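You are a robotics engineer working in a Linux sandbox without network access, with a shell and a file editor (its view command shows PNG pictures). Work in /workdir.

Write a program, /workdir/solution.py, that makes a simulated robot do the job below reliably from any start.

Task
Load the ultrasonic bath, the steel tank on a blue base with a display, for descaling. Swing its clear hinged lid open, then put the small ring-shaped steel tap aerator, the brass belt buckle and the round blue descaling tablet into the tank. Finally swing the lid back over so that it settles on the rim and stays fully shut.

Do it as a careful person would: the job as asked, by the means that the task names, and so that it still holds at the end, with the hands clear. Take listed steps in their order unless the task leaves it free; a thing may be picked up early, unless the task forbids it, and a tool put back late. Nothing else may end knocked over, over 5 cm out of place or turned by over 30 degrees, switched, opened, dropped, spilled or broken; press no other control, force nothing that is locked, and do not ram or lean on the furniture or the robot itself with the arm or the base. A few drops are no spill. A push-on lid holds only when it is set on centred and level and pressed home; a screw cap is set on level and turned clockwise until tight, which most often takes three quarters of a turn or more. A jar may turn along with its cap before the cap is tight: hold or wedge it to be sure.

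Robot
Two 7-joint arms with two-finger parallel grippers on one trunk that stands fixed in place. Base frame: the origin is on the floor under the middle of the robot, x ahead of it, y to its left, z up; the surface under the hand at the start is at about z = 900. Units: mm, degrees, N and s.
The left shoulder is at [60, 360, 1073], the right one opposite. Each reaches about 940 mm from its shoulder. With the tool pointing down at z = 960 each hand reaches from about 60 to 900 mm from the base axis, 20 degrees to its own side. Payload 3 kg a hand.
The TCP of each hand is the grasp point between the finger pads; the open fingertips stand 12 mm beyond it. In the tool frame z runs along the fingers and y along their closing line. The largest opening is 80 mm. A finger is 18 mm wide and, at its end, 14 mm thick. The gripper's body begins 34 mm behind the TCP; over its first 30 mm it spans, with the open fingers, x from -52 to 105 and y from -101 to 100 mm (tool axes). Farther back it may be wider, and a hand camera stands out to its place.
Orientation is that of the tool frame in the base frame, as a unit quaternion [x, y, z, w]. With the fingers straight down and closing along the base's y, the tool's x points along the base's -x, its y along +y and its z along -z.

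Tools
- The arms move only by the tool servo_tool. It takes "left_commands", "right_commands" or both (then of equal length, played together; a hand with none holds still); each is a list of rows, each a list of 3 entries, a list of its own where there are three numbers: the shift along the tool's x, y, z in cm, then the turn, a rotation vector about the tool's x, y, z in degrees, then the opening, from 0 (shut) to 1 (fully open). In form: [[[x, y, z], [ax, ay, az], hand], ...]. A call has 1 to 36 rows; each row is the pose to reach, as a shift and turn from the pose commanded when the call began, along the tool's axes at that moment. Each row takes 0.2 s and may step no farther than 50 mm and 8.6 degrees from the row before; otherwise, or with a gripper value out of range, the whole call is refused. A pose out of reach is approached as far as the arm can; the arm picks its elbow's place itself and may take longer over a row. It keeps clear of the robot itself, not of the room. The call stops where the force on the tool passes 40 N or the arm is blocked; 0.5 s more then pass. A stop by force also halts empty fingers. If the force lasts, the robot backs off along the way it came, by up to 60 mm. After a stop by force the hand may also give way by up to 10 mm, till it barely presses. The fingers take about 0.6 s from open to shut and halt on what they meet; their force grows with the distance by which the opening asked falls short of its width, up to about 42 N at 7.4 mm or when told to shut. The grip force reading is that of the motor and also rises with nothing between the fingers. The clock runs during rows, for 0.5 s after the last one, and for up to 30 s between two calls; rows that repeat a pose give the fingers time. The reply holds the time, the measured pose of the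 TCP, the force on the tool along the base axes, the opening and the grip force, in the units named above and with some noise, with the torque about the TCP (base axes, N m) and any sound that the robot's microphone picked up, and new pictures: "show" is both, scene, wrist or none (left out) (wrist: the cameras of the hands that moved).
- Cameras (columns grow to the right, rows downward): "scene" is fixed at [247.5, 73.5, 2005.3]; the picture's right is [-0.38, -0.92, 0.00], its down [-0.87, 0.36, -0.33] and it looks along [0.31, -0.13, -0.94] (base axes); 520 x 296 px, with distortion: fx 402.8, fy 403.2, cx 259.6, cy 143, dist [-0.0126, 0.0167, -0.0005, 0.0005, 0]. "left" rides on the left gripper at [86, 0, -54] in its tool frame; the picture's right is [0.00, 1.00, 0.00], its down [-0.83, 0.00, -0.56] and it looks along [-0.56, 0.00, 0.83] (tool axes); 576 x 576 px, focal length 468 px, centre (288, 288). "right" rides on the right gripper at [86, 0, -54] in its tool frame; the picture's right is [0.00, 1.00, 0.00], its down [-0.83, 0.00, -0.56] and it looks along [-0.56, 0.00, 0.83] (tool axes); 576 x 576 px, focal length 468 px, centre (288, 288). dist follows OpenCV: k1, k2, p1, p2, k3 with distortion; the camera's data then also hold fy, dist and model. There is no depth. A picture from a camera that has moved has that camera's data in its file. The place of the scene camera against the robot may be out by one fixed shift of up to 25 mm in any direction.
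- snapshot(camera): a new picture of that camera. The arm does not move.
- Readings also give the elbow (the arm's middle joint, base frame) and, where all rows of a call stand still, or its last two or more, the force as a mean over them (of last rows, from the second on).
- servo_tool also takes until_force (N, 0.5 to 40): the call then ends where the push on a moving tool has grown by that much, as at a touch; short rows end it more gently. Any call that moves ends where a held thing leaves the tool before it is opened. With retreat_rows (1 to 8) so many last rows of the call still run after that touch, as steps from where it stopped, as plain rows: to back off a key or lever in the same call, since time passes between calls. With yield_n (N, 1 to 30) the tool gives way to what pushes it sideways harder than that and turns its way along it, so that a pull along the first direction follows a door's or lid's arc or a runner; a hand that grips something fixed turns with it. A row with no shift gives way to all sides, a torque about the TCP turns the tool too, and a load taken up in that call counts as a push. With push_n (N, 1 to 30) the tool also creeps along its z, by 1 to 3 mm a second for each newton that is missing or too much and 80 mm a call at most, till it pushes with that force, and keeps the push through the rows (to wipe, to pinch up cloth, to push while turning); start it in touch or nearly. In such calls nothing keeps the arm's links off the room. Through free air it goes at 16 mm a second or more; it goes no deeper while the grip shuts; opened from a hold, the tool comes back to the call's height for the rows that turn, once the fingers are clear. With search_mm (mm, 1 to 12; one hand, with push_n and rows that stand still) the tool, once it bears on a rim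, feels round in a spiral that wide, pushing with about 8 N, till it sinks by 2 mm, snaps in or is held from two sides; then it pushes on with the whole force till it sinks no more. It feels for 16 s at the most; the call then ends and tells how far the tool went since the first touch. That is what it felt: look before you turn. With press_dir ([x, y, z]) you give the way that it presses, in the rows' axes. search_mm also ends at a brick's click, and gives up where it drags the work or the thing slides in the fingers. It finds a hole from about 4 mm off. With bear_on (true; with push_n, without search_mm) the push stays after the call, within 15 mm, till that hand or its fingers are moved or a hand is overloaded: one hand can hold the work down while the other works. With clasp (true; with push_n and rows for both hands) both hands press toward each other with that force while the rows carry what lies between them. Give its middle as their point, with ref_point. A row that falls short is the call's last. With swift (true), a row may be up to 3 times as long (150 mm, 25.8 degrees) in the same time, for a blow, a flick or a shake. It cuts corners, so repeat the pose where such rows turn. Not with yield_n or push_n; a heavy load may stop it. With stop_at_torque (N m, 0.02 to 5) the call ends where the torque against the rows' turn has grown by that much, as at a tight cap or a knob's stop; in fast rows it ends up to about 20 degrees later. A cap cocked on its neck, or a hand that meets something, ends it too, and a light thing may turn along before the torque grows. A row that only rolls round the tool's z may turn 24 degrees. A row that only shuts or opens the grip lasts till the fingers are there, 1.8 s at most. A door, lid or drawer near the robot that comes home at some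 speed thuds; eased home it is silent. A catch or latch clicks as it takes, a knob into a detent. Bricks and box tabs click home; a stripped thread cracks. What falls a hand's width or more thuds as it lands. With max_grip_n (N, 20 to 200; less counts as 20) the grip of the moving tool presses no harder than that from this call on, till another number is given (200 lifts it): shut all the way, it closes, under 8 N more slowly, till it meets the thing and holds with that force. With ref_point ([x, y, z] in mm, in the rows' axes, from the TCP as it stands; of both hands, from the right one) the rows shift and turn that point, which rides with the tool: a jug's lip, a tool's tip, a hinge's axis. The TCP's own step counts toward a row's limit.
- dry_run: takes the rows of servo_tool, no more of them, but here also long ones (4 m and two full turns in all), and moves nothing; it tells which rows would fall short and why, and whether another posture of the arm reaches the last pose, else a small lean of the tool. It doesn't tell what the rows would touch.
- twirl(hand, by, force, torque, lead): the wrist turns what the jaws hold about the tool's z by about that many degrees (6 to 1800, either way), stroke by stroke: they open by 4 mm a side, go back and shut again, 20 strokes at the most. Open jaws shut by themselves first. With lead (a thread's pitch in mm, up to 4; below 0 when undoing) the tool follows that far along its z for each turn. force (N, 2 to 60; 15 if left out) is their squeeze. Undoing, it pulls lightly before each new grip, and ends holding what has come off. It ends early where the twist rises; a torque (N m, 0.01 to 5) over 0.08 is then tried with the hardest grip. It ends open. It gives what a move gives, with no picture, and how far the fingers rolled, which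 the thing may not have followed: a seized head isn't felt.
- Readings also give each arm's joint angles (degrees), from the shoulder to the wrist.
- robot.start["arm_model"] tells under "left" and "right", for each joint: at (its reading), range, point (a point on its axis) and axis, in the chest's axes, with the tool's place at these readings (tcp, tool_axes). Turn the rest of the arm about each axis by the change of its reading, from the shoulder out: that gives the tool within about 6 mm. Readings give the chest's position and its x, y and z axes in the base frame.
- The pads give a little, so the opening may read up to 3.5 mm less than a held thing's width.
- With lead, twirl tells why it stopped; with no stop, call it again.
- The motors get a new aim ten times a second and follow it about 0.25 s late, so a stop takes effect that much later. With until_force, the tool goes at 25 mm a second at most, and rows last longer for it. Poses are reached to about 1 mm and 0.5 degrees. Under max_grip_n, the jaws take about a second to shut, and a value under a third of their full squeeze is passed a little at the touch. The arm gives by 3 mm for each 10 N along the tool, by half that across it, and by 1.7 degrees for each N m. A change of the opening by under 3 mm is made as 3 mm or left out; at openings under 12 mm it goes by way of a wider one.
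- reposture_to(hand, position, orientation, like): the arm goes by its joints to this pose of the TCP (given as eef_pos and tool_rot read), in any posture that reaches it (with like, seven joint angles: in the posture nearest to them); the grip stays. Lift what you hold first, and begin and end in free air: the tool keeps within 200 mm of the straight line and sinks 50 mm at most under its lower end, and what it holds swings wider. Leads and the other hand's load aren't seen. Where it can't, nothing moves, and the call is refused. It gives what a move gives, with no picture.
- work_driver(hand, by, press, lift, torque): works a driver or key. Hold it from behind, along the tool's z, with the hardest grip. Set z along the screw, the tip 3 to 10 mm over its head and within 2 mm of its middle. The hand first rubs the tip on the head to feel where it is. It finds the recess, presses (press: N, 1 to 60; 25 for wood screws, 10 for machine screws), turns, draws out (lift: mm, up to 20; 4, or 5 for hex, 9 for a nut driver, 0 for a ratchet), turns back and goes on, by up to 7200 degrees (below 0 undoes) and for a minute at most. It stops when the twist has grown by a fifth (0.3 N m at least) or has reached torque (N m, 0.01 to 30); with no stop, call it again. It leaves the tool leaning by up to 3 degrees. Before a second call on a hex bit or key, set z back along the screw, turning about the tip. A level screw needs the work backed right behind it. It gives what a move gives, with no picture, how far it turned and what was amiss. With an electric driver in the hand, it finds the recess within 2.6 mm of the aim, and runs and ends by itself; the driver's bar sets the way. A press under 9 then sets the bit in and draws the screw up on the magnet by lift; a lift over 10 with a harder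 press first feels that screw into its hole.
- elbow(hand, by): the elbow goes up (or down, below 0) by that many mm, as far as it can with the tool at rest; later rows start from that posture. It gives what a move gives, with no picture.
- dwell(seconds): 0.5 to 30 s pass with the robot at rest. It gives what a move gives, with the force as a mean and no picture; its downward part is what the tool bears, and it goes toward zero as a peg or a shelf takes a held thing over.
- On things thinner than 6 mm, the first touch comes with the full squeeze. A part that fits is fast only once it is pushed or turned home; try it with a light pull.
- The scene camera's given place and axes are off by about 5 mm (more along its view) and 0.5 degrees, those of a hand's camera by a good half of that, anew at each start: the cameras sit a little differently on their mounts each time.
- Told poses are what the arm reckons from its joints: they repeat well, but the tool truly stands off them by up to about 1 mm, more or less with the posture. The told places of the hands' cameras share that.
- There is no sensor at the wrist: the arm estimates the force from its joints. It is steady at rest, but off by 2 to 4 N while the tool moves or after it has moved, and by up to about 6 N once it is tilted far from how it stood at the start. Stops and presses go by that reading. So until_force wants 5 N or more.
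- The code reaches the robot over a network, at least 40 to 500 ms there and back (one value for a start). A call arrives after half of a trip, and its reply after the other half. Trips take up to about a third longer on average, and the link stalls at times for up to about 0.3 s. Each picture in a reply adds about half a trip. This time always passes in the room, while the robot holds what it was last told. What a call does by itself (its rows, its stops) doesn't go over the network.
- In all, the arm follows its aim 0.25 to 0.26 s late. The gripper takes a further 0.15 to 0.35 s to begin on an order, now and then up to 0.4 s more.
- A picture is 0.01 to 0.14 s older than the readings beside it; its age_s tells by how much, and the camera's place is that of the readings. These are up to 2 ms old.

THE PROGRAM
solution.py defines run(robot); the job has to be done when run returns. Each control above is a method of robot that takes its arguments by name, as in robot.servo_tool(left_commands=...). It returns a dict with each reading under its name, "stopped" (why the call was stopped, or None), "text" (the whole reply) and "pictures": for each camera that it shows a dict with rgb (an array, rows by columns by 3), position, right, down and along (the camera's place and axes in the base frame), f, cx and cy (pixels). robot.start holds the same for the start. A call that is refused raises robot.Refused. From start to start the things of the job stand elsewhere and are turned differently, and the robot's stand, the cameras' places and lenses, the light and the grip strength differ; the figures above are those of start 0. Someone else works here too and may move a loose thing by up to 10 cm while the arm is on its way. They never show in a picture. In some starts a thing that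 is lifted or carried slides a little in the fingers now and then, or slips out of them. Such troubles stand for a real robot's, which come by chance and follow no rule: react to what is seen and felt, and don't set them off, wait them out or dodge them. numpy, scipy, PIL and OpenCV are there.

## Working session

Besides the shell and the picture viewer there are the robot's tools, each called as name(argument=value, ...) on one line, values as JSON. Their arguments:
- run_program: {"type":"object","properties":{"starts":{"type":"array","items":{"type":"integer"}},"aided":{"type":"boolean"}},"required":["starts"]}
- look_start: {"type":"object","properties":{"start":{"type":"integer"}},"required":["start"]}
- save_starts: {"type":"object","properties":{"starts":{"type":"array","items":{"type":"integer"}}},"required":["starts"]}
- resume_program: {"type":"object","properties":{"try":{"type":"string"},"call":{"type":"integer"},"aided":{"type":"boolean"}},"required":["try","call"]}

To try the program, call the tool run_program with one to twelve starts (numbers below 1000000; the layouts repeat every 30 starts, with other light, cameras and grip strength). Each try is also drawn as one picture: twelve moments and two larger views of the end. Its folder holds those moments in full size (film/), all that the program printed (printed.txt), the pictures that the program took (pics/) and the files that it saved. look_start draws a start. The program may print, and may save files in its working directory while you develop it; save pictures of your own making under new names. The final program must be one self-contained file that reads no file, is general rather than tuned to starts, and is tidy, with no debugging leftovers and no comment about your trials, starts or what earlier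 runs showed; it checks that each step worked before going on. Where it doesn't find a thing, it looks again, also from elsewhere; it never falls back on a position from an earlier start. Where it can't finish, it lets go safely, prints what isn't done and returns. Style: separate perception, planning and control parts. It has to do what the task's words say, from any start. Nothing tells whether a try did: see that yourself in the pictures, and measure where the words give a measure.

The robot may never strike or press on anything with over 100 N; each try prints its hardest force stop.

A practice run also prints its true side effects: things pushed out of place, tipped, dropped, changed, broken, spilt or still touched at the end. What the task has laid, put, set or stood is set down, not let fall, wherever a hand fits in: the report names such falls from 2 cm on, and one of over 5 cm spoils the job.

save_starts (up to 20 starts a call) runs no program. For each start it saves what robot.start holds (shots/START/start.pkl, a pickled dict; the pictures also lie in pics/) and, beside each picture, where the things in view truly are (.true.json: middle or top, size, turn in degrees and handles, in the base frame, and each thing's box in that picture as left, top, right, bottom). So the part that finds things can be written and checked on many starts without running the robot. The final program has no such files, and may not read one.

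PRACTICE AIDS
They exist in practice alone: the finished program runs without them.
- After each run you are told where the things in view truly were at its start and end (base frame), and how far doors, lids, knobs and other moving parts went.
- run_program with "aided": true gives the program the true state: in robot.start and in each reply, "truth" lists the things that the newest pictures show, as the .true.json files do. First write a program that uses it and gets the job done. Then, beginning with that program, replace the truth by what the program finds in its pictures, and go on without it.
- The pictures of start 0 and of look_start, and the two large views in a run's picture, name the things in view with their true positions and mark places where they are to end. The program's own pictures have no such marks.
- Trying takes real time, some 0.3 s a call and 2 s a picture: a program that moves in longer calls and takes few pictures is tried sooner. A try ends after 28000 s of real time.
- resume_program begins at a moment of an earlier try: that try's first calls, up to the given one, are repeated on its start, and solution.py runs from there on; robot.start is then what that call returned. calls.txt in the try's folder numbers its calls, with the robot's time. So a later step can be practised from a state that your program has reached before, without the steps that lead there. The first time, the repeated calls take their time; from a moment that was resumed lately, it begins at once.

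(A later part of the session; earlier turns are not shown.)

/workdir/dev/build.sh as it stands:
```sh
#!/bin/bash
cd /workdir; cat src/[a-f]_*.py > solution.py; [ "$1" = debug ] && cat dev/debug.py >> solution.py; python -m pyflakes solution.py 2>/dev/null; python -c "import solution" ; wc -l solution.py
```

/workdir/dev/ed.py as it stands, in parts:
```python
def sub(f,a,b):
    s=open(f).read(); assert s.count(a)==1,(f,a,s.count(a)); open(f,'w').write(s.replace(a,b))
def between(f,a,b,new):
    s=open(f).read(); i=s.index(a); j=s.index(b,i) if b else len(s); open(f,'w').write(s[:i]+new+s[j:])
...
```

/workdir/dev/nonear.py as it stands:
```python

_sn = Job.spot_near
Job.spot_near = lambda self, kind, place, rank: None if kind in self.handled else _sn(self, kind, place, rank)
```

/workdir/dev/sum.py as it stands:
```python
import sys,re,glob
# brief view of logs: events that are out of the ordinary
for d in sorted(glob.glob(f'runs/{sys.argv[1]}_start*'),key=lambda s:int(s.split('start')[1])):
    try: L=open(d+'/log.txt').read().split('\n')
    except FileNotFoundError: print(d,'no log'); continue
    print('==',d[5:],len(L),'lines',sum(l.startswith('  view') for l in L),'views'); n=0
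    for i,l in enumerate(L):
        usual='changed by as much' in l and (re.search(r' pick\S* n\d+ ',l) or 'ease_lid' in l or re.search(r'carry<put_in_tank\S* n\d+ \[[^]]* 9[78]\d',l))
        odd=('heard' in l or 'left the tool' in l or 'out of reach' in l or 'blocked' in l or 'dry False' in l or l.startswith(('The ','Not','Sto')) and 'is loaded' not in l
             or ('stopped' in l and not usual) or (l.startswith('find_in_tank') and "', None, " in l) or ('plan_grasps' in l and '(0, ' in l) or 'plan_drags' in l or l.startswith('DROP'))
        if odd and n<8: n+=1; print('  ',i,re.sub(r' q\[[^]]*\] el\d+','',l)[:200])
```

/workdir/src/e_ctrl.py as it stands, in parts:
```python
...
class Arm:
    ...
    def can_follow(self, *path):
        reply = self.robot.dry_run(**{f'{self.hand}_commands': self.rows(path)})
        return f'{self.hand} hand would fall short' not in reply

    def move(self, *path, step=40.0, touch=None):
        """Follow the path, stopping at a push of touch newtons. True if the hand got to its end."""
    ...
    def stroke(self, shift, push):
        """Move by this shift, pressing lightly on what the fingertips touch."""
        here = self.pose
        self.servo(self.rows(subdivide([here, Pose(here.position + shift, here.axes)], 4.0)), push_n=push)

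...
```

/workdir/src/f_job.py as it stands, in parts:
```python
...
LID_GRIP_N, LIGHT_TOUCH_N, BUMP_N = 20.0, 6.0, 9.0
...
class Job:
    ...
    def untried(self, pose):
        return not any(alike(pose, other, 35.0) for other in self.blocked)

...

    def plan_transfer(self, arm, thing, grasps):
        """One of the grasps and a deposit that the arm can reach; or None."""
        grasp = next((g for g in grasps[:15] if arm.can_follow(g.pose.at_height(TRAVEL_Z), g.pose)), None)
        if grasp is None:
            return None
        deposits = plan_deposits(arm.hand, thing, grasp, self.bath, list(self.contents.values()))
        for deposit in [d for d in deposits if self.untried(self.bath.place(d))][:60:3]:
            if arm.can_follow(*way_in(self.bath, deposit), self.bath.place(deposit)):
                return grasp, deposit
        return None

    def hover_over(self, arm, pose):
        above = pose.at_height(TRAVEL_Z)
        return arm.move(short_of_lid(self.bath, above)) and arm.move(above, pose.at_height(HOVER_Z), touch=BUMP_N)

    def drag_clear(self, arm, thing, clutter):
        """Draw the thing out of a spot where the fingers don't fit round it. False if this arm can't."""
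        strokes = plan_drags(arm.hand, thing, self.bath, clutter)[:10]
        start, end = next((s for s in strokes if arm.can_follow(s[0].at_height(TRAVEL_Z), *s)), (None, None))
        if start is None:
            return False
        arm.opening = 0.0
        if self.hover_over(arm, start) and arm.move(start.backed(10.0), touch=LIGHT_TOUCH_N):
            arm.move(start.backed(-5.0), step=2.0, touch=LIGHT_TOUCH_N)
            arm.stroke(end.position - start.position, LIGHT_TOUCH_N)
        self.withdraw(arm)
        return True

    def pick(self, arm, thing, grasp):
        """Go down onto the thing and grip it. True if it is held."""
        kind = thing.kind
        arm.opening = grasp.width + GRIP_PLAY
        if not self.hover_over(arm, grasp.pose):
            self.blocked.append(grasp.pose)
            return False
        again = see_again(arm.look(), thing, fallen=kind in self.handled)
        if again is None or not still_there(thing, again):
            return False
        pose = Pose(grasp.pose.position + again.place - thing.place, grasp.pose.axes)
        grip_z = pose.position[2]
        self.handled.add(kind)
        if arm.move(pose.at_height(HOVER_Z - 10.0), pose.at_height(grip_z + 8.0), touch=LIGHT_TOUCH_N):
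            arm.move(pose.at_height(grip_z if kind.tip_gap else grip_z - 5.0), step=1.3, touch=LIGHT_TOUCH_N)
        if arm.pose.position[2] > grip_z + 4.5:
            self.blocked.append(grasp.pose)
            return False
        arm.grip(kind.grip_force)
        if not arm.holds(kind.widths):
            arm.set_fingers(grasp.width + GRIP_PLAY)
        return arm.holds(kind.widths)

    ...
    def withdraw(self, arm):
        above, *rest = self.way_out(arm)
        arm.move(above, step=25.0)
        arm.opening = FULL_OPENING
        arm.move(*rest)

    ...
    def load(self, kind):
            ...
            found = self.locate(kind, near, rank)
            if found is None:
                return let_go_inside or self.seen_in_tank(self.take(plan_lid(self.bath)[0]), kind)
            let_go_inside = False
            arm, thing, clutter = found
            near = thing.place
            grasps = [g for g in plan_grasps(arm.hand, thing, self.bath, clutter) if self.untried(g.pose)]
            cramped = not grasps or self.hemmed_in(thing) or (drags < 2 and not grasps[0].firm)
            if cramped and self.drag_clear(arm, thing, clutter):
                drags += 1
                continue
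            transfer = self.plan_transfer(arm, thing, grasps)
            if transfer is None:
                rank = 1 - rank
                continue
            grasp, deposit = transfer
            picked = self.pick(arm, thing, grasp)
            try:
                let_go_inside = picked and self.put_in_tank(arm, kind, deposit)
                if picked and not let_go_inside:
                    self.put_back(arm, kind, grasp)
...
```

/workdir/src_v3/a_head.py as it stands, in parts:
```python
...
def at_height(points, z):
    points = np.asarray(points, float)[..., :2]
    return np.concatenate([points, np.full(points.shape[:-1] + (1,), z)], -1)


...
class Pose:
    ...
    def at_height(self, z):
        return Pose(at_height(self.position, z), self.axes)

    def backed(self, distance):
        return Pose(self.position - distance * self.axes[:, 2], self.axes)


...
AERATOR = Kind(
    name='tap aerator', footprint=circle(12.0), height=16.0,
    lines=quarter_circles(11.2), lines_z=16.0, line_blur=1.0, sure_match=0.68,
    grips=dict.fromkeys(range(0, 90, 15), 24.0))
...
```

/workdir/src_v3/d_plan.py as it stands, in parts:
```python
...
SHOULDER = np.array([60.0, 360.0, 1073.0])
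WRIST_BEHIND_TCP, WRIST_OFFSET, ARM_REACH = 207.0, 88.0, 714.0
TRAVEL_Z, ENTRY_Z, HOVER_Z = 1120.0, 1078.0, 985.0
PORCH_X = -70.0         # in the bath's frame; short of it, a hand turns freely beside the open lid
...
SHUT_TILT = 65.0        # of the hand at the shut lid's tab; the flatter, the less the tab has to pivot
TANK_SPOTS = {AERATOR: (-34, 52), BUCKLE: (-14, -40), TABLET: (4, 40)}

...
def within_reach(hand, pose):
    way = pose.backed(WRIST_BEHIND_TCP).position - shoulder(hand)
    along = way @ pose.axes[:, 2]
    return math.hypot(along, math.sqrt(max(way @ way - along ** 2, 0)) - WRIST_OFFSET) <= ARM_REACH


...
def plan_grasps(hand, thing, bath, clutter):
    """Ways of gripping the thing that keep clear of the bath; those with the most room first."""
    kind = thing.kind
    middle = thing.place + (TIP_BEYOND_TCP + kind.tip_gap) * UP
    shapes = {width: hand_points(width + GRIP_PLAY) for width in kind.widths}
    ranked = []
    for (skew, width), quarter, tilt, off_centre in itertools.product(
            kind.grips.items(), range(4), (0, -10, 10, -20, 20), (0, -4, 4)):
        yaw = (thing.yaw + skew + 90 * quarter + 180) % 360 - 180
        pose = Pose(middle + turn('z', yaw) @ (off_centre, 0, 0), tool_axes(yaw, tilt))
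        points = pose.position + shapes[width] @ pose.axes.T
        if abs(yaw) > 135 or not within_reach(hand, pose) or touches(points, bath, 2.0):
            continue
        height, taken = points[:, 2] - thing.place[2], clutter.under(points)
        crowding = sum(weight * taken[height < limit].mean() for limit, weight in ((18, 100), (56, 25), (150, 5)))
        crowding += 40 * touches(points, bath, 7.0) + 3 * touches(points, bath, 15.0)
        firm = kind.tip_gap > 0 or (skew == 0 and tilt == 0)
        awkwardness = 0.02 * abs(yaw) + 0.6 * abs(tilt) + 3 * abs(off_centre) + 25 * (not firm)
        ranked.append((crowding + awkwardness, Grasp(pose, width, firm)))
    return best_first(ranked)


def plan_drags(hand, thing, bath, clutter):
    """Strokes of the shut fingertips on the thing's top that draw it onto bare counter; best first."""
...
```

run_program(starts=[50,51,52,53,54,172], aided=true)

```text
start 50: the program ran to its end; ended at 291 s after 117 calls; force stops 0; side effects: none; picture: runs/032_start50/film.png
truly, at the start (base frame, mm): ultrasonic bath lid middle [695.0, 80.0, 1041.0], turned to -0.0 degrees (shut 0.0, open 105.0); tap aerator middle [419.0, 264.0, 908.0], turned -151.0 degrees; ultrasonic bath top [700.0, 80.0, 954.0], turned -90.0 degrees; brass belt buckle middle [633.0, 269.0, 904.0], turned 124.0 degrees; descaling tablet middle [370.0, -279.0, 908.0], turned -168.0 degrees; sponge middle [500.0, 350.0, 916.0]
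truly, at the end (base frame, mm): ultrasonic bath lid middle [690.0, 81.0, 1041.0], turned to -0.0 degrees (shut 0.0, open 105.0); tap aerator middle [669.0, 136.0, 962.0], turned 113.0 degrees; ultrasonic bath top [695.0, 81.0, 954.0], turned -90.0 degrees; brass belt buckle middle [679.0, 33.0, 958.0], turned 179.0 degrees; descaling tablet middle [697.0, 114.0, 962.0], turned -168.0 degrees; wind-up torch crank middle [517.0, -558.0, 966.0], turned to 0.0 degrees (shut 0.0, open 360.0); sponge middle [500.0, 350.0, 916.0]; battery tester button middle [526.0, -334.0, 927.0], slid to -0.0 (shut 0.0, open 3.0); wind-up torch switch switch middle [559.0, -501.0, 941.0], turned to -0.0 degrees (shut 0.0, open 20.0); nail brush middle [460.0, 560.0, 917.0], turned -75.0 degrees; battery tester middle [560.0, -360.0, 919.0], turned -90.0 degrees; wind-up torch middle [551.0, -535.0, 920.0], turned -104.0 degrees; battery charger refresh button middle [525.0, -200.0, 925.0], slid to -0.0 (shut 0.0, open 3.0); battery charger middle [580.0, -200.0, 918.0], turned -90.0 degrees; ultrasonic bath time button middle [597.0, 151.0, 946.0], slid to -0.0 (shut 0.0, open 3.0); yellow sponge middle [640.0, 560.0, 916.0]
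truly, parts that move: ultrasonic bath lid turns from 0 (shut) to 105 (open) degrees: -0 at the start, -0 to 102.1 on the way, -0 at the end; ultrasonic bath time button slides from 0 (shut) to 3 (open) mm: -0 at the start, -0 to -0 on the way, -0 at the end; battery charger refresh button slides from 0 (shut) to 3 (open) mm: -0 at the start, -0 to -0 on the way, -0 at the end; battery tester button slides from 0 (shut) to 3 (open) mm: -0 at the start, -0 to -0 on the way, -0 at the end; wind-up torch switch switch turns from 0 (shut) to 20 (open) degrees: -0 at the start, -0 to -0 on the way, -0 at the end; ultrasonic bath start button slides from 0 (shut) to 3 (open) mm: -0 at the start, -0 to -0 on the way, -0 at the end; crank washer crank turns from 0 (shut) to 360 (open) degrees: 0 at the start, 0 to 0 on the way, 0 at the end; wind-up torch crank turns from 0 (shut) to 360 (open) degrees: 0 at the start, 0 to 0 on the way, 0 at the end
The bath is loaded and its lid is shut.

start 51: the program ran to its end; ended at 481 s after 240 calls; force stops 0; side effects: none; picture: runs/032_start51/film.png
truly, at the start (base frame, mm): ultrasonic bath lid middle [695.0, -20.0, 1041.0], turned to -0.0 degrees (shut 0.0, open 105.0); tap aerator middle [544.0, 133.0, 908.0], turned 10.0 degrees; ultrasonic bath top [700.0, -20.0, 954.0], turned -90.0 degrees; brass belt buckle middle [655.0, 141.0, 904.0], turned 13.0 degrees; descaling tablet middle [305.0, -287.0, 908.0], turned 105.0 degrees
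truly, at the end (base frame, mm): ultrasonic bath lid middle [689.0, -19.0, 1041.0], turned to -0.0 degrees (shut 0.0, open 105.0); tap aerator middle [669.0, 36.0, 962.0], turned 24.0 degrees; ultrasonic bath top [694.0, -19.0, 954.0], turned -90.0 degrees; brass belt buckle middle [678.0, -67.0, 958.0], turned 89.0 degrees; descaling tablet middle [300.0, -287.0, 908.0], turned 86.0 degrees; battery tester button middle [526.0, -434.0, 927.0], slid to -0.0 (shut 0.0, open 3.0); battery charger refresh button middle [525.0, -300.0, 925.0], slid to -0.0 (shut 0.0, open 3.0); battery tester middle [560.0, -460.0, 919.0], turned -90.0 degrees; sponge middle [500.0, 250.0, 916.0]; battery charger middle [580.0, -300.0, 918.0], turned -90.0 degrees; wind-up torch crank middle [518.0, -658.0, 966.0], turned to 0.0 degrees (shut 0.0, open 360.0); wind-up torch switch switch middle [559.0, -601.0, 941.0], turned to -0.0 degrees (shut 0.0, open 20.0); wind-up torch middle [551.0, -635.0, 920.0], turned -104.0 degrees
truly, parts that move: ultrasonic bath lid turns from 0 (shut) to 105 (open) degrees: -0 at the start, -0 to 101.6 on the way, -0 at the end; battery charger refresh button slides from 0 (shut) to 3 (open) mm: -0 at the start, -0 to -0 on the way, -0 at the end; ultrasonic bath start button slides from 0 (shut) to 3 (open) mm: -0 at the start, -0 to -0 on the way, -0 at the end; ultrasonic bath time button slides from 0 (shut) to 3 (open) mm: -0 at the start, -0 to -0 on the way, -0 at the end; tea towel holder bottom arm turns from 0 (shut) to 80 (open) degrees: 8 at the start, 8 to 8 on the way, 8 at the end; crank washer crank turns from 0 (shut) to 360 (open) degrees: 0 at the start, 0 to 0 on the way, 0 at the end; tea towel holder second arm turns from 0 (shut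) to 80 (open) degrees: 13 at the start, 13 to 13 on the way, 13 at the end; tea towel holder third arm turns from 0 (shut) to 80 (open) degrees: 18 at the start, 18 to 18 on the way, 18 at the end
Not done, or not seen to be: put in the descaling tablet.

start 52: the program ran to its end; ended at 312 s after 145 calls; force stops 0; side effects: none; picture: runs/032_start52/film.png
truly, at the start (base frame, mm): ultrasonic bath lid middle [745.0, 30.0, 1041.0], turned to -0.0 degrees (shut 0.0, open 105.0); tap aerator middle [536.0, 209.0, 908.0], turned 113.0 degrees; ultrasonic bath top [750.0, 30.0, 954.0], turned -90.0 degrees; brass belt buckle middle [588.0, 53.0, 904.0], turned -116.0 degrees; descaling tablet middle [516.0, -351.0, 908.0], turned -58.0 degrees
truly, at the end (base frame, mm): ultrasonic bath lid middle [746.0, 32.0, 1041.0], turned to -0.0 degrees (shut 0.0, open 105.0); tap aerator middle [722.0, 90.0, 962.0], turned 42.0 degrees; ultrasonic bath top [751.0, 32.0, 954.0], turned -90.0 degrees; brass belt buckle middle [733.0, -15.0, 958.0], turned -91.0 degrees; descaling tablet middle [753.0, 65.0, 962.0], turned -58.0 degrees; nail brush middle [510.0, 510.0, 917.0], turned -75.0 degrees; battery tester button middle [576.0, -384.0, 927.0], slid to -0.0 (shut 0.0, open 3.0); sponge middle [550.0, 300.0, 916.0]; wind-up torch crank middle [567.0, -608.0, 966.0], turned to 0.0 degrees (shut 0.0, open 360.0); battery tester middle [610.0, -410.0, 919.0], turned -90.0 degrees; battery charger refresh button middle [575.0, -250.0, 925.0], slid to -0.0 (shut 0.0, open 3.0); wind-up torch switch switch middle [609.0, -551.0, 941.0], turned to -0.0 degrees (shut 0.0, open 20.0); wind-up torch middle [601.0, -585.0, 920.0], turned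 -104.0 degrees; battery charger middle [630.0, -250.0, 918.0], turned -90.0 degrees
truly, parts that move: ultrasonic bath lid turns from 0 (shut) to 105 (open) degrees: -0 at the start, -0 to 101.6 on the way, -0 at the end; battery charger refresh button slides from 0 (shut) to 3 (open) mm: -0 at the start, -0 to -0 on the way, -0 at the end; battery tester button slides from 0 (shut) to 3 (open) mm: -0 at the start, -0 to -0 on the way, -0 at the end; ultrasonic bath time button slides from 0 (shut) to 3 (open) mm: -0 at the start, -0 to -0 on the way, -0 at the end; ultrasonic bath start button slides from 0 (shut) to 3 (open) mm: -0 at the start, -0 to -0 on the way, -0 at the end; crank washer crank turns from 0 (shut) to 360 (open) degrees: 0 at the start, 0 to 0 on the way, 0 at the end; wind-up torch switch switch turns from 0 (shut) to 20 (open) degrees: -0 at the start, -0 to -0 on the way, -0 at the end; wind-up torch crank turns from 0 (shut) to 360 (open) degrees: 0 at the start, 0 to 0 on the way, 0 at the end
The bath is loaded and its lid is shut.

start 53: the program ran to its end; ended at 245 s after 114 calls; force stops 0; side effects: none; picture: runs/032_start53/film.png
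truly, at the start (base frame, mm): ultrasonic bath lid middle [745.0, -20.0, 1041.0], turned to -0.0 degrees (shut 0.0, open 105.0); tap aerator middle [589.0, 88.0, 908.0], turned 93.0 degrees; ultrasonic bath top [750.0, -20.0, 954.0], turned -90.0 degrees; brass belt buckle middle [566.0, 18.0, 904.0], turned -156.0 degrees; descaling tablet middle [478.0, -267.0, 908.0], turned 40.0 degrees; battery charger refresh button middle [575.0, -300.0, 925.0], slid to -0.0 (shut 0.0, open 3.0)
truly, at the end (base frame, mm): ultrasonic bath lid middle [746.0, -22.0, 1041.0], turned to -0.0 degrees (shut 0.0, open 105.0); tap aerator middle [728.0, 41.0, 962.0], turned 89.0 degrees; ultrasonic bath top [751.0, -23.0, 954.0], turned -91.0 degrees; brass belt buckle middle [734.0, -72.0, 958.0], turned 178.0 degrees; descaling tablet middle [754.0, 15.0, 962.0], turned 39.0 degrees; nail brush middle [510.0, 460.0, 917.0], turned -75.0 degrees; battery tester button middle [576.0, -434.0, 927.0], slid to -0.0 (shut 0.0, open 3.0); battery charger refresh button middle [575.0, -300.0, 925.0], slid to -0.0 (shut 0.0, open 3.0); sponge middle [550.0, 250.0, 916.0]; battery tester middle [610.0, -460.0, 919.0], turned -90.0 degrees; wind-up torch crank middle [567.0, -658.0, 966.0], turned to 0.0 degrees (shut 0.0, open 360.0); battery charger middle [630.0, -300.0, 918.0], turned -90.0 degrees; wind-up torch switch switch middle [609.0, -601.0, 941.0], turned to -0.0 degrees (shut 0.0, open 20.0)
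truly, parts that move: ultrasonic bath lid turns from 0 (shut) to 105 (open) degrees: -0 at the start, -0 to 101.8 on the way, -0 at the end; battery charger refresh button slides from 0 (shut) to 3 (open) mm: -0 at the start, -0 to -0 on the way, -0 at the end; ultrasonic bath time button slides from 0 (shut) to 3 (open) mm: -0 at the start, -0 to -0 on the way, -0 at the end; ultrasonic bath start button slides from 0 (shut) to 3 (open) mm: -0 at the start, -0 to -0 on the way, -0 at the end; left top drawer slides from 0 (shut) to 380 (open) mm: 0 at the start, 0 to 0 on the way, 0 at the end; crank washer crank turns from 0 (shut) to 360 (open) degrees: 0 at the start, 0 to 0 on the way, 0 at the end; wind-up torch crank turns from 0 (shut) to 360 (open) degrees: 0 at the start, 0 to 0 on the way, 0 at the end; battery tester button slides from 0 (shut) to 3 (open) mm: -0 at the start, -0 to -0 on the way, -0 at the end
The bath is loaded and its lid is shut.

start 54: the program ran to its end; ended at 298 s after 128 calls; force stops 0; side effects: none; picture: runs/032_start54/film.png
truly, at the start (base frame, mm): ultrasonic bath lid middle [695.0, 80.0, 1041.0], turned to -0.0 degrees (shut 0.0, open 105.0); tap aerator middle [505.0, 282.0, 908.0], turned -109.0 degrees; ultrasonic bath top [700.0, 80.0, 954.0], turned -90.0 degrees; brass belt buckle middle [566.0, 242.0, 904.0], turned -104.0 degrees; descaling tablet middle [235.0, -139.0, 908.0], turned 170.0 degrees
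truly, at the end (base frame, mm): ultrasonic bath lid middle [691.0, 79.0, 1041.0], turned to -0.0 degrees (shut 0.0, open 105.0); brass belt buckle middle [682.0, 30.0, 958.0], turned 178.0 degrees; descaling tablet middle [697.0, 112.0, 962.0], turned 173.0 degrees; wind-up torch crank middle [518.0, -558.0, 966.0], turned to 0.0 degrees (shut 0.0, open 360.0); sponge middle [500.0, 350.0, 916.0]; battery tester button middle [526.0, -334.0, 927.0], slid to -0.0 (shut 0.0, open 3.0); wind-up torch switch switch middle [559.0, -501.0, 941.0], turned to -0.0 degrees (shut 0.0, open 20.0); battery tester middle [560.0, -360.0, 919.0], turned -90.0 degrees; wind-up torch middle [551.0, -535.0, 920.0], turned -104.0 degrees; battery charger refresh button middle [525.0, -200.0, 925.0], slid to -0.0 (shut 0.0, open 3.0); battery charger middle [580.0, -200.0, 918.0], turned -90.0 degrees; ultrasonic bath time button middle [598.0, 149.0, 946.0], slid to -0.0 (shut 0.0, open 3.0); yellow sponge middle [640.0, 560.0, 916.0]
truly, parts that move: ultrasonic bath lid turns from 0 (shut) to 105 (open) degrees: -0 at the start, -0 to 102.2 on the way, -0 at the end; ultrasonic bath time button slides from 0 (shut) to 3 (open) mm: -0 at the start, -0 to -0 on the way, -0 at the end; battery charger refresh button slides from 0 (shut) to 3 (open) mm: -0 at the start, -0 to -0 on the way, -0 at the end; battery tester button slides from 0 (shut) to 3 (open) mm: -0 at the start, -0 to -0 on the way, -0 at the end; wind-up torch crank turns from 0 (shut) to 360 (open) degrees: 0 at the start, 0 to 0 on the way, 0 at the end; wind-up torch switch switch turns from 0 (shut) to 20 (open) degrees: -0 at the start, -0 to -0 on the way, -0 at the end; ultrasonic bath start button slides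 from 0 (shut) to 3 (open) mm: -0 at the start, -0 to -0 on the way, -0 at the end; left top drawer slides from 0 (shut) to 380 (open) mm: 0 at the start, 0 to 0 on the way, 0 at the end
The bath is loaded and its lid is shut.

start 172: the program ran to its end; ended at 337 s after 138 calls; force stops 0; side effects: none; picture: runs/032_start172/film.png
truly, at the start (base frame, mm): ultrasonic bath lid middle [745.0, 30.0, 1041.0], turned to -0.0 degrees (shut 0.0, open 105.0); tap aerator middle [536.0, 209.0, 908.0], turned 113.0 degrees; ultrasonic bath top [750.0, 30.0, 954.0], turned -90.0 degrees; brass belt buckle middle [588.0, 53.0, 904.0], turned -116.0 degrees; descaling tablet middle [516.0, -351.0, 908.0], turned -58.0 degrees
truly, at the end (base frame, mm): ultrasonic bath lid middle [745.0, 28.0, 1041.0], turned to -0.0 degrees (shut 0.0, open 105.0); tap aerator middle [725.0, 84.0, 962.0], turned 41.0 degrees; ultrasonic bath top [750.0, 28.0, 954.0], turned -90.0 degrees; brass belt buckle middle [734.0, -19.0, 958.0], turned -90.0 degrees; descaling tablet middle [754.0, 63.0, 962.0], turned -61.0 degrees; nail brush middle [510.0, 510.0, 917.0], turned -75.0 degrees; battery tester button middle [576.0, -384.0, 927.0], slid to -0.0 (shut 0.0, open 3.0); sponge middle [550.0, 300.0, 916.0]; wind-up torch crank middle [568.0, -608.0, 966.0], turned to 0.0 degrees (shut 0.0, open 360.0); battery tester middle [610.0, -410.0, 919.0], turned -90.0 degrees; battery charger refresh button middle [575.0, -250.0, 925.0], slid to -0.0 (shut 0.0, open 3.0); wind-up torch switch switch middle [609.0, -551.0, 941.0], turned to -0.0 degrees (shut 0.0, open 20.0); wind-up torch middle [601.0, -585.0, 920.0], turned -104.0 degrees; battery charger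 middle [630.0, -250.0, 918.0], turned -90.0 degrees
truly, parts that move: ultrasonic bath lid turns from 0 (shut) to 105 (open) degrees: -0 at the start, -0 to 102.3 on the way, -0 at the end; battery charger refresh button slides from 0 (shut) to 3 (open) mm: -0 at the start, -0 to -0 on the way, -0 at the end; battery tester button slides from 0 (shut) to 3 (open) mm: -0 at the start, -0 to -0 on the way, -0 at the end; ultrasonic bath time button slides from 0 (shut) to 3 (open) mm: -0 at the start, -0 to -0 on the way, -0 at the end; ultrasonic bath start button slides from 0 (shut) to 3 (open) mm: -0 at the start, -0 to -0 on the way, -0 at the end; tea towel holder bottom arm turns from 0 (shut) to 80 (open) degrees: 8 at the start, 8 to 8 on the way, 8 at the end; tea towel holder second arm turns from 0 (shut) to 80 (open) degrees: 13 at the start, 13 to 13 on the way, 13 at the end; wind-up torch switch switch turns from 0 (shut) to 20 (open) degrees: -0 at the start, -0 to -0 on the way, -0 at the end
The bath is loaded and its lid is shut.
```

```bash
cd /workdir && dev/build.sh && python dev/sum.py 032
```

```text
1267 solution.py
== 032_start50 155 lines 25 views
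   148   t276 l set_fingers<move_tab<swing_lid n3 [ 607.5   80.4 1052.5] [-0. 64. -0.] F[0.9, 1.5, -2.7] w79.8 ['heard: thud']
== 032_start51 319 lines 45 views
   107   t172 r pick<load n4 [ 306.8 -287.4  940.9] [ 0. -0.  0.] F[-2.3, -0.7, 0.2] w57.6 ["right hand out of reach, approached as far as the arm can: row 3 (row 3: the arm would meet the robot's body; shor
   126   t196 r pick<load n4 [ 306.2 -287.6  940.3] [45. -0.  0.] F[-4.3, 0.0, 0.0] w57.6 ["right hand out of reach, approached as far as the arm can: row 3 (row 3: the arm would meet the robot's body; short
   138 plan_drags (0.7s): (378, (array([55.,  0.,  0.]), array([ 0., -0.,  0.])))
   142   t219 r drag_clear<load n3 [ 303.9 -287.5  944.1] [ 0. -0.  0.] F[-0.5, -1.5, 0.2] w0.0 ["right hand out of reach, approached as far as the arm can: row 2 (row 2: the arm would meet the robot's body;
   154 plan_drags (0.8s): (378, (array([55.,  0.,  0.]), array([ 0., -0.,  0.])))
   158   t242 r drag_clear<load n3 [ 303.8 -287.2  944. ] [0. 0. 0.] F[-0.9, -0.3, 1.2] w0.0 ["right hand out of reach, approached as far as the arm can: row 2 (row 2: the arm would meet the robot's body; sh
   170 plan_drags (0.8s): (378, (array([55.,  0.,  0.]), array([ 0., -0.,  0.])))
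   174   t264 r drag_clear<load n3 [ 304.8 -287.4  943.5] [-0.  0.  0.] F[-2.0, -1.0, -0.6] w0.3 ["right hand out of reach, approached as far as the arm can: row 2 (row 2: the arm would meet the robot's body
== 032_start52 192 lines 30 views
   69 plan_drags (0.3s): (64, (array([-9.6, 54.2,  0. ]), array([ 0., -0.,  0.])))
== 032_start53 150 lines 24 views
== 032_start54 167 lines 28 views
   158   t285 l ease_lid_down<move_tab<swing_lid n22 [ 608.    79.2 1046.4] [-1. 65.  0.] F[4.8, 0.6, -0.6] w60.1 ['heard: thud', "stopped in row 11 (left hand): the force on the tool changed by as much as w
== 032_start172 184 lines 29 views
   70 plan_drags (0.3s): (64, (array([-9.6, 54.2,  0. ]), array([ 0., -0.,  0.])))
   75   t141 l drag_clear<load n9 [588.9  52.8 921.4] [-0. -0. -0.] F[-2.5, -0.5, 3.0] w0.0 ["stopped in row 8 (left hand): the force on the tool changed by as much as was asked; the commanded pose now lies
```

```bash
cd /workdir && sed -n '92,146p' runs/032_start51/log.txt | cut -c1-520; echo ....; sed -n '176,300p' runs/032_start51/log.txt | grep -n "drag_clear<load n3\|plan_d\|pick\|dry" | cut -c1-200 | head -30; cat dev/debug.py
```

```text
find_in_tank (0.4s): [('tap', '[675.6  35.2 954. ] yaw0 0.65', ([675.0, 36.0, 962.0], 24.0, 0)), ('bel', '[684.1 -69.3 954. ] yaw90 0.84', ([683.0, -68.0, 958.0], 89.0, 0))]
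find_on_counter (0.6s): ('descaling tablet', ['[ 303.5 -287.   900. ] yaw0 0.96'], ([305.0, -287.0, 908.0], 105.0, 0))
find_on_counter (0.4s): ('descaling tablet', [], ([305.0, -287.0, 908.0], 105.0, 0))
find_on_counter (0.4s): ('descaling tablet', [], ([305.0, -287.0, 908.0], 105.0, 0))
  t158 l park<take<look_at<spot_near n14 [ 390.6  400.1 1252.2] [-0. -0.  0.] F[-0.6, -2.3, -0.5] w80.1 q[ 20 -42 -17 128 -12  93   6] el1360 
  t160 r look_from<look_at<spot_near<searches n7 [ 269.8 -287.5 1119.2] [ 0.  0. -0.] F[-2.4, -1.5, -2.2] w79.8 q[ 47 -70 -19 160 -18  89  41] el1252 
  view 16
find_on_counter (0.0s): ('descaling tablet', ['[ 304.5 -287.5  900. ] yaw0 0.95'], ([305.0, -287.0, 908.0], 105.0, 0))
plan_grasps (1.0s): (285, [(array([ 0., -0.,  0.]), 38.0), (array([15., -0.,  0.]), 38.0), (array([-15.,  -0.,   0.]), 38.0)])
  dry True [ 304.5 -287.5  915.5] [ 0. -0.  0.]
plan_deposits (1.4s): (460, array([ 2. , 30. , 85.7]))
  dry True [702.   10.2 985.7] [ 0. -0. 15.]
  t163 r hover_over<pick<load n2 [ 304.9 -286.7 1120.4] [ 0. -0.  0.] F[-2.4, 0.5, -0.4] w57.6 q[ 48 -64 -23 157 -20  85  39] el1282 
  t170 r hover_over<pick<load n6 [ 304.2 -287.7  985. ] [ 0. -0.  0.] F[-0.7, 0.7, -1.2] w57.6 q[ 45 -59 -34 174 -32  65  41] el1293 
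  view 17
see_again (0.0s): ('[ 306.  -287.5  900. ] yaw0 0.93', ([305.0, -287.0, 908.0], 105.0, 0))
  t172 r pick<load n4 [ 306.8 -287.4  940.9] [ 0. -0.  0.] F[-2.3, -0.7, 0.2] w57.6 q[ 65 -73 -62 174 -61  76  59] el1203 ["right hand out of reach, approached as far as the arm can: row 3 (row 3: the arm would meet the robot's body; short by 17.0 mm and 0.0 degrees)"]
  t174 r withdraw<load n7 [ 305.3 -287.5 1078.4] [-0.  0.  0.] F[-2.6, -0.4, -3.2] w57.6 q[ 71 -78 -40 160 -40  93  58] el1199 
  t176 r withdraw<load n4 [ 307.3 -286.7 1119.3] [ 0. -0.  0.] F[-1.2, -1.5, -2.3] w79.8 q[ 73 -76 -37 154 -35  97  58] el1213 
  t177 r park<take<look_at<spot_near n6 [ 389.9 -400.5 1250.7] [-0. -0. -0.] F[-1.7, 0.6, -0.4] w79.8 q[ 75 -68 -39 124 -39 113  41] el1251 
  t181 r look_from<look_at<spot_near<searches n7 [ 269.6 -289.  1120.1] [-0. -0.  0.] F[-1.3, -1.9, -0.6] w79.8 q[ 47 -70 -19 160 -18  90  41] el1252 
  view 18
find_on_counter (0.1s): ('descaling tablet', ['[ 304.5 -287.   900. ] yaw0 0.95'], ([305.0, -287.0, 908.0], 105.0, 0))
  t182 r look_from<measure_height<locate<load n4 [ 269.3 -168.6 1119.4] [ 0. -0.  0.] F[-1.3, -2.6, -0.5] w79.8 q[ 57 -53 -11 155  -9  78  52] el1328 
  view 19
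see_again (0.0s): ('[ 305. -288.  900.] yaw0 0.92', ([305.0, -287.0, 908.0], 105.0, 0))
triangulate (0.0s): ('[ 303.5 -287.   900. ] yaw0 0.95', ([305.0, -287.0, 908.0], 105.0, 0))
plan_grasps (0.9s): (285, [(array([ 0., -0.,  0.]), 38.0), (array([15., -0.,  0.]), 38.0), (array([-15.,  -0.,   0.]), 38.0)])
  dry True [ 303.5 -287.   915.5] [45. -0.  0.]
plan_deposits (1.3s): (460, array([ 2. , 30. , 85.7]))
  dry True [702.   10.2 985.7] [ 0. -0. 15.]
  t187 r hover_over<pick<load n8 [ 303.2 -287.3 1120.4] [45.  0. -0.] F[-1.2, 2.4, -0.8] w57.6 q[ 59 -69 -29 156 -28  90   3] el1253 
  t194 r hover_over<pick<load n6 [ 303.2 -286.4  984.7] [45. -0.  0.] F[-2.5, 2.2, 0.4] w57.6 q[ 54 -65 -43 173 -41  71   4] el1262 
  view 20
see_again (0.0s): ('[ 306. -287.  900.] yaw0 0.92', ([305.0, -287.0, 908.0], 105.0, 0))
  t196 r pick<load n4 [ 306.2 -287.6  940.3] [45. -0.  0.] F[-4.3, 0.0, 0.0] w57.6 q[ 65 -72 -62 174 -60  75  14] el1206 ["right hand out of reach, approached as far as the arm can: row 3 (row 3: the arm would meet the robot's body; short by 16.0 mm and 0.0 degrees)"]
  t198 r withdraw<load n7 [ 305.4 -287.6 1077.5] [45. -0.  0.] F[-1.2, 0.5, -1.3] w57.6 q[ 70 -78 -40 160 -39  93  13] el1203 
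  t201 r withdraw<load n10 [ 306.6 -287.6 1120.5] [ 0. -0. -0.] F[-2.3, -2.7, -0.4] w79.8 q[ 60 -68 -30 156 -28  90  48] el1255 
  t202 r park<take<look_at<spot_near n6 [ 389.2 -400.9 1249.4] [-0.  0.  0.] F[-3.3, -0.1, -1.9] w79.8 q[ 62 -60 -37 126 -32 105  32] el1288 
  t206 r look_from<look_at<spot_near<searches n7 [ 270.6 -288.1 1118.7] [ 0.  0. -0.] F[-1.5, -1.6, -0.7] w79.8 q[ 48 -70 -19 160 -18  89  41] el1252 
  view 21
find_on_counter (0.1s): ('descaling tablet', ['[ 304.5 -287.5  900. ] yaw0 0.95'], ([305.0, -287.0, 908.0], 105.0, 0))
  t207 r look_from<measure_height<locate<load n4 [ 270.2 -167.9 1118.9] [ 0. -0. -0.] F[-1.0, -1.1, -2.1] w79.8 q[ 57 -52 -12 155  -9  78  52] el1330 
  view 22
see_again (0.0s): ('[ 305. -288.  900.] yaw0 0.93', ([305.0, -287.0, 908.0], 105.0, 0))
triangulate (0.0s): ('[ 304.  -287.5  900. ] yaw0 0.95', ([305.0, -287.0, 908.0], 105.0, 0))
plan_grasps (0.9s): (285, [(array([ 0., -0.,  0.]), 38.0), (array([15., -0.,  0.]), 38.0), (array([-15.,  -0.,   0.]), 38.0)])
plan_drags (0.7s): (378, (array([55.,  0.,  0.]), array([ 0., -0.,  0.])))
  dry True [ 359.  -287.5  928. ] [ 0. -0.  0.]
  t211 r hover_over<drag_clear<load n5 [ 303.4 -287.8 1120. ] [-0. -0.  0.] F[-1.1, -0.9, -1.0] w23.7 q[ 48 -64 -22 157 -20  85  39] el1280 
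  t217 r hover_over<drag_clear<load n6 [ 304.  -287.7  985.6] [-0.  0. -0.] F[-1.2, -0.4, -0.4] w0.0 q[ 44 -59 -32 174 -31  64  40] el1296 
  t219 r drag_clear<load n3 [ 303.9 -287.5  944.1] [ 0. -0.  0.] F[-0.5, -1.5, 0.2] w0.0 q[ 65 -75 -62 174 -61  78  59] el1194 ["right hand out of reach, approached as far as the arm can: row 2 (row 2: the arm would meet the robot's body; short by 6.0 mm and 0.0 degrees)"]
  t221 r withdraw<drag_clear<load n7 [ 303.9 -287.3 1077.5] [0. 0. 0.] F[-1.0, -0.8, -3.2] w0.0 q[ 71 -79 -41 160 -40  94  58] el1196 
  t223 r withdraw<drag_clear<load n4 [ 303.7 -287.7 1120.2] [-0.  0.  0.] F[-1.9, -0.7, -2.3] w79.8 q[ 74 -77 -36 155 -36  98  59] el1207 
  t225 r park<take<look_at<spot_near n6 [ 390.6 -400.3 1250.2] [-0. -0. -0.] F[-1.2, -1.0, -0.1] w79.8 q[ 76 -69 -39 124 -40 113  42] el1248 
....
14:plan_drags (0.7s): (378, (array([55.,  0.,  0.]), array([ 0., -0.,  0.])))
15:  dry True [ 359.4 -287.   928. ] [ 0. -0.  0.]
18:  t291 r drag_clear<load n3 [ 304.3 -287.3  942.8] [ 0. -0. -0.] F[-3.0, -0.9, -1.8] w0.0 q[ 65 -74 -62 174 -61  77  59] el1198 ["right hand out of reach, approached as far as the arm can: row 2 (r
32:plan_drags (0.8s): (378, (array([55.,  0.,  0.]), array([ 0., -0.,  0.])))
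33:  dry True [ 354.4 -288.   928. ] [ 0. -0.  0.]
36:  t318 r drag_clear<load n3 [ 299.2 -288.2  950.9] [-0. -0.  0.] F[-1.0, -0.4, 0.1] w0.3 q[ 66 -80 -62 174 -61  82  61] el1169 ["right hand out of reach, approached as far as the arm can: row 2 (ro
48:plan_drags (0.8s): (378, (array([55.,  0.,  0.]), array([ 0., -0.,  0.])))
49:  dry True [ 353.9 -287.5  928. ] [ 0. -0.  0.]
52:  t341 r drag_clear<load n3 [ 299.2 -286.6  949.7] [ 0. -0.  0.] F[-2.2, -1.3, -0.6] w0.0 q[ 67 -79 -62 174 -62  82  61] el1168 ["right hand out of reach, approached as far as the arm can: row 2 (r
64:plan_drags (0.8s): (378, (array([55.,  0.,  0.]), array([ 0., -0.,  0.])))
65:  dry True [ 353.9 -287.5  928. ] [ 0. -0.  0.]
68:  t363 r drag_clear<load n3 [ 299.3 -286.8  950.8] [-0.  0.  0.] F[-0.8, -1.4, -1.9] w0.0 q[ 67 -80 -62 174 -62  83  61] el1167 ["right hand out of reach, approached as far as the arm can: row 2 (r
80:plan_drags (0.9s): (378, (array([55.,  0.,  0.]), array([ 0., -0.,  0.])))
81:  dry True [ 354.  -287.5  928. ] [ 0. -0.  0.]
84:  t386 r drag_clear<load n3 [ 298.9 -287.5  950.4] [ 0. -0.  0.] F[-1.2, -1.2, -2.2] w0.3 q[ 67 -80 -62 174 -62  83  61] el1166 ["right hand out of reach, approached as far as the arm can: row 2 (r
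96:plan_drags (0.9s): (378, (array([55.,  0.,  0.]), array([ 0., -0.,  0.])))
97:  dry True [ 354.5 -288.   928. ] [ 0. -0.  0.]
100:  t408 r drag_clear<load n3 [ 299.6 -287.6  951.3] [-0. -0.  0.] F[-1.3, -1.9, -1.4] w0.0 q[ 66 -79 -62 174 -61  82  61] el1170 ["right hand out of reach, approached as far as the arm can: row 2 (
112:plan_drags (0.9s): (378, (array([55.,  0.,  0.]), array([ 0., -0.,  0.])))
113:  dry True [ 354.4 -287.5  928. ] [ 0. -0.  0.]
116:  t431 r drag_clear<load n3 [ 299.1 -287.7  949.4] [-0. -0.  0.] F[-2.3, 0.6, -0.5] w0.3 q[ 66 -79 -62 174 -61  82  61] el1172 ["right hand out of reach, approached as far as the arm can: row 2 (r


# ---------------- debugging tail
import pickle as _pk, time as _time, inspect as _ins
np.set_printoptions(precision=1, suppress=True, linewidth=220)
_LOG = []; _print = print
def print(*a):
    s = ' '.join(map(str, a)); _LOG.append(s)
    if s[:3] in ('The', 'Not', 'Sto'): _print(s)
_T = {}; _VIEWS = []; _clock = [0]
_N = {'tap aerator': 'tap aerator', 'belt buckle': 'brass belt buckle', 'descaling tablet': 'descaling tablet'}
def _eul(R):
    y, t, r = Rotation.from_matrix(R @ TOOL_DOWN).as_euler('ZYX', degrees=True); return np.array([y, -t, r]).round()
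def _note(r):
    for t in r.get('truth') or []: _T[t['name']] = t
def _who():
    return '<'.join(f.function for f in _ins.stack(0)[2:7] if not f.function.startswith(('_', '<')) and f.function not in ('move', 'servo', 'work', 'run'))
_servo = Arm.servo
def _s(self, rows, **o):
    _servo(self, rows, **o); r = self.reading; h = self.hand; _note(r); _clock[0] = r['time_s']
    extra = [l for l in r['text'].split('\n') if not l.startswith(('left_', 'right_', 'chest', 'time_s', 'left joints', 'right joints', 'truth'))]
    print(f"  t{r['time_s']:.0f} {h[0]} {_who()} n{len(rows)} {self.pose.position} {_eul(self.pose.axes)} F{r[h+'_contact_force']} w{self.width} q{np.round(self.joints).astype(int)} el{r[h+'_elbow'][2]:.0f} {str(extra)[:230] if extra else ''}")
Arm.servo = _s
_look = Arm.look
def _l(self):
    snap = self.robot.snapshot
    class R:
        def snapshot(s, **k):
            r = snap(**k); _note(r); s.r = r; return r
    real, self.robot = self.robot, R()
    v = _look(self); pic = self.robot.r['pictures'][self.hand]; self.robot = real
    _VIEWS.append(dict(tag=_who(), hand=self.hand, pic=pic, tcp=self.pose.position, mount=max(self.mounts, key=lambda f: f[1])[0], truth=dict(_T), t=_clock[0]))
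    print(f'  view {len(_VIEWS)-1}')
    return v
Arm.look = _l
_cf = Arm.can_follow
def _c(self, *p):
    ok = _cf(self, *p); print('  dry', ok, p[-1].position, _eul(p[-1].axes)); return ok
Arm.can_follow = _c
def _wrap(name, show):
    f = globals()[name]
    def g(*a, **k):
        t0 = _time.process_time(); r = f(*a, **k); print(f'{name} ({_time.process_time()-t0:.1f}s):', show(r, *a)); return r
    globals()[name] = g
def _sg(s): return s and f'{s.place} yaw{s.yaw:.0f} {s.score:.2f}'
def _tr(kind):
    t = _T.get(_N[kind.name]); return t and (t['centre'], t['yaw'], t['tilt'])
_wrap('find_bath', lambda r, *a: (r and np.array([r.x, r.y, r.yaw]), _T.get('ultrasonic bath lid', {}).get('pivot')))
_wrap('measure_lid', lambda r, *a: (r, _T.get('ultrasonic bath lid', {}).get('now')))
_wrap('see_again', lambda r, v, t, *a: (_sg(r), _tr(t.kind)))
_wrap('find_newcomer', lambda r, a, b, k, c: (_sg(r), _tr(k)))
_wrap('triangulate', lambda r, *a: (_sg(r), _tr(r.kind)))
_wrap('find_on_counter', lambda r, v, k, *a: (k.name, [_sg(s) for s in r[:2]], _tr(k)))
_wrap('find_in_tank', lambda r, *a: [(k.name[:3], _sg(r.get(k)), _tr(k)) for k in KINDS if k in r or (_tr(k) and _tr(k)[0][2] > 940)])
_wrap('plan_drags', lambda r, *a: (len(r), r and (r[0][1].position - r[0][0].position, _eul(r[0][0].axes))))
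_wrap('plan_grasps', lambda r, *a: (len(r), [(_eul(p.pose.axes), p.width) for p in r[:3]]))
_wrap('plan_deposits', lambda r, *a: (len(r), r and r[0].position))
_run = run
def run(robot):
    _note(robot.start)
    try: _run(robot)
    finally: _pk.dump(_VIEWS, open('views.pkl', 'wb')); open('log.txt', 'w').write('\n'.join(_LOG))
```

```bash
cd /workdir && grep -n "pick<load\|plan_grasps" runs/032_start54/log.txt | tail -7 | cut -c1-260; python - <<'E'
import sys
sys.path.insert(0,'dev')
from ed import *
sub(D,"""WRIST_BEHIND_TCP, WRIST_OFFSET, ARM_REACH = 207.0, 88.0, 714.0
""","""WRIST_BEHIND_TCP, WRIST_OFFSET = 207.0, 88.0
ARM_FOLDED, ARM_STRETCHED = 220.0, 714.0    # from the shoulder to the wrist
""")
sub(D,"""    return math.hypot(along, math.sqrt(max(way @ way - along ** 2, 0)) - WRIST_OFFSET) <= ARM_REACH
""","""    return ARM_FOLDED <= math.hypot(along, math.sqrt(max(way @ way - along ** 2, 0)) - WRIST_OFFSET) <= ARM_STRETCHED
""")
sub(D,"""TANK_SPOTS = {AERATOR""","""TILT_COSTS = {0: 0, -10: 6, 10: 6, -20: 12, 20: 12, -30: 70, -40: 80}   # steep leans serve close to the shoulder
TANK_SPOTS = {AERATOR""")
sub(D,"""kind.grips.items(), range(4), (0, -10, 10, -20, 20), (0, -4, 4)):""","""kind.grips.items(), range(4), TILT_COSTS, (0, -4, 4)):""")
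sub(D,"""0.02 * abs(yaw) + 0.6 * abs(tilt) + 3 * abs(off_centre)""","""0.02 * abs(yaw) + TILT_COSTS[tilt] + 3 * abs(off_centre)""")
between(J,"    def drag_clear(self","    def pick(self",'''    def drag(self, arm, start, end):
        """Draw the thing out of a spot where the fingers don't fit round it. False if they didn't get to it."""
        arm.opening = 0.0
        arrived = self.hover_over(arm, start) and arm.move(start.backed(10.0), touch=LIGHT_TOUCH_N)
        if arrived:
            arm.move(start.backed(-5.0), step=2.0, touch=LIGHT_TOUCH_N)
            arm.stroke(end.position - start.position, LIGHT_TOUCH_N)
        else:
            self.blocked.append(start)
        self.withdraw(arm)
        return arrived

''')
sub(J,'''    def plan_transfer(self''','''    def plan_stroke(self, arm, thing, clutter):
        """The start and the end of a drag that the arm can reach; or None."""
        strokes = [s for s in plan_drags(arm.hand, thing, self.bath, clutter) if self.untried(s[0])]
        return next((s for s in strokes[:10] if arm.can_follow(s[0].at_height(TRAVEL_Z), *s)), None)

    def plan_transfer(self''')
sub(J,"""            if cramped and self.drag_clear(arm, thing, clutter):
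                drags += 1
                continue
            transfer = self.plan_transfer(arm, thing, grasps)
""","""            stroke = self.plan_stroke(arm, thing, clutter) if cramped else None
            if stroke and self.drag(arm, *stroke):
                drags += 1
                continue
            transfer = None if stroke else self.plan_transfer(arm, thing, grasps)
""")
E
cat dev/ed.py; grep -n "drag_clear\|ARM_REACH" src/*.py dev/drop.py dev/nonear.py dev/onrose.py dev/debug.py dev/sum.py; sed -n '/def plan_stroke/,/def pick/p' src/f_job.py
```

```text
81:  t144 l set_fingers<grip<pick<load n3 [564.4 240.8 912.5] [77. -0. -0.] F[0.4, -0.7, -2.7] w48.0 q[-49  19  62 133 -25  41 108] el1360 
117:plan_grasps (1.0s): (285, [(array([ 0., -0.,  0.]), 38.0), (array([-15.,  -0.,   0.]), 38.0), (array([15., -0.,  0.]), 38.0)])
121:  t205 r hover_over<pick<load n2 [ 234.1 -139.  1120. ] [ 0.  0. -0.] F[-1.3, 1.1, 0.2] w58.1 q[ 29 -55  18 155  14  79  36] el1318 
122:  t212 r hover_over<pick<load n6 [ 233.5 -138.9  985.1] [ 0. -0.  0.] F[-0.5, 0.2, 1.9] w58.1 q[ 32 -48  24 171  21  56  36] el1342 
125:  t216 r pick<load n4 [ 234.6 -138.8  923.9] [-0.  0. -0.] F[-2.6, 0.7, 1.0] w58.1 q[ 20 -41  43 174  38  46  26] el1350 
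126:  t218 r pick<load n8 [ 234.7 -139.   915.8] [ 0. -0.  0.] F[-1.8, 1.7, 0.7] w58.1 q[ 17 -41  46 174  42  45  23] el1350 
127:  t220 r set_fingers<grip<pick<load n3 [ 234.5 -139.   915. ] [ 0. -0.  0.] F[-1.7, 0.9, 1.3] w37.1 q[ 17 -40  46 174  42  45  23] el1350 
def sub(f,a,b):
    s=open(f).read(); assert s.count(a)==1,(f,a,s.count(a)); open(f,'w').write(s.replace(a,b))
def between(f,a,b,new):
    s=open(f).read(); i=s.index(a); j=s.index(b,i) if b else len(s); open(f,'w').write(s[:i]+new+s[j:])
A,B,P,D,C,J=['src/'+n+'.py' for n in ('a_head','b_perc1','c_perc2','d_plan','e_ctrl','f_job')]
    def plan_stroke(self, arm, thing, clutter):
        """The start and the end of a drag that the arm can reach; or None."""
        strokes = [s for s in plan_drags(arm.hand, thing, self.bath, clutter) if self.untried(s[0])]
        return next((s for s in strokes[:10] if arm.can_follow(s[0].at_height(TRAVEL_Z), *s)), None)

    def plan_transfer(self, arm, thing, grasps):
        """One of the grasps and a deposit that the arm can reach; or None."""
        grasp = next((g for g in grasps[:15] if arm.can_follow(g.pose.at_height(TRAVEL_Z), g.pose)), None)
        if grasp is None:
            return None
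        deposits = plan_deposits(arm.hand, thing, grasp, self.bath, list(self.contents.values()))
        for deposit in [d for d in deposits if self.untried(self.bath.place(d))][:60:3]:
            if arm.can_follow(*way_in(self.bath, deposit), self.bath.place(deposit)):
                return grasp, deposit
        return None

    def hover_over(self, arm, pose):
        above = pose.at_height(TRAVEL_Z)
        return arm.move(short_of_lid(self.bath, above)) and arm.move(above, pose.at_height(HOVER_Z), touch=BUMP_N)

    def drag(self, arm, start, end):
        """Draw the thing out of a spot where the fingers don't fit round it. False if they didn't get to it."""
        arm.opening = 0.0
        arrived = self.hover_over(arm, start) and arm.move(start.backed(10.0), touch=LIGHT_TOUCH_N)
        if arrived:
            arm.move(start.backed(-5.0), step=2.0, touch=LIGHT_TOUCH_N)
            arm.stroke(end.position - start.position, LIGHT_TOUCH_N)
        else:
            self.blocked.append(start)
        self.withdraw(arm)
        return arrived

    def pick(self, arm, thing, grasp):
```

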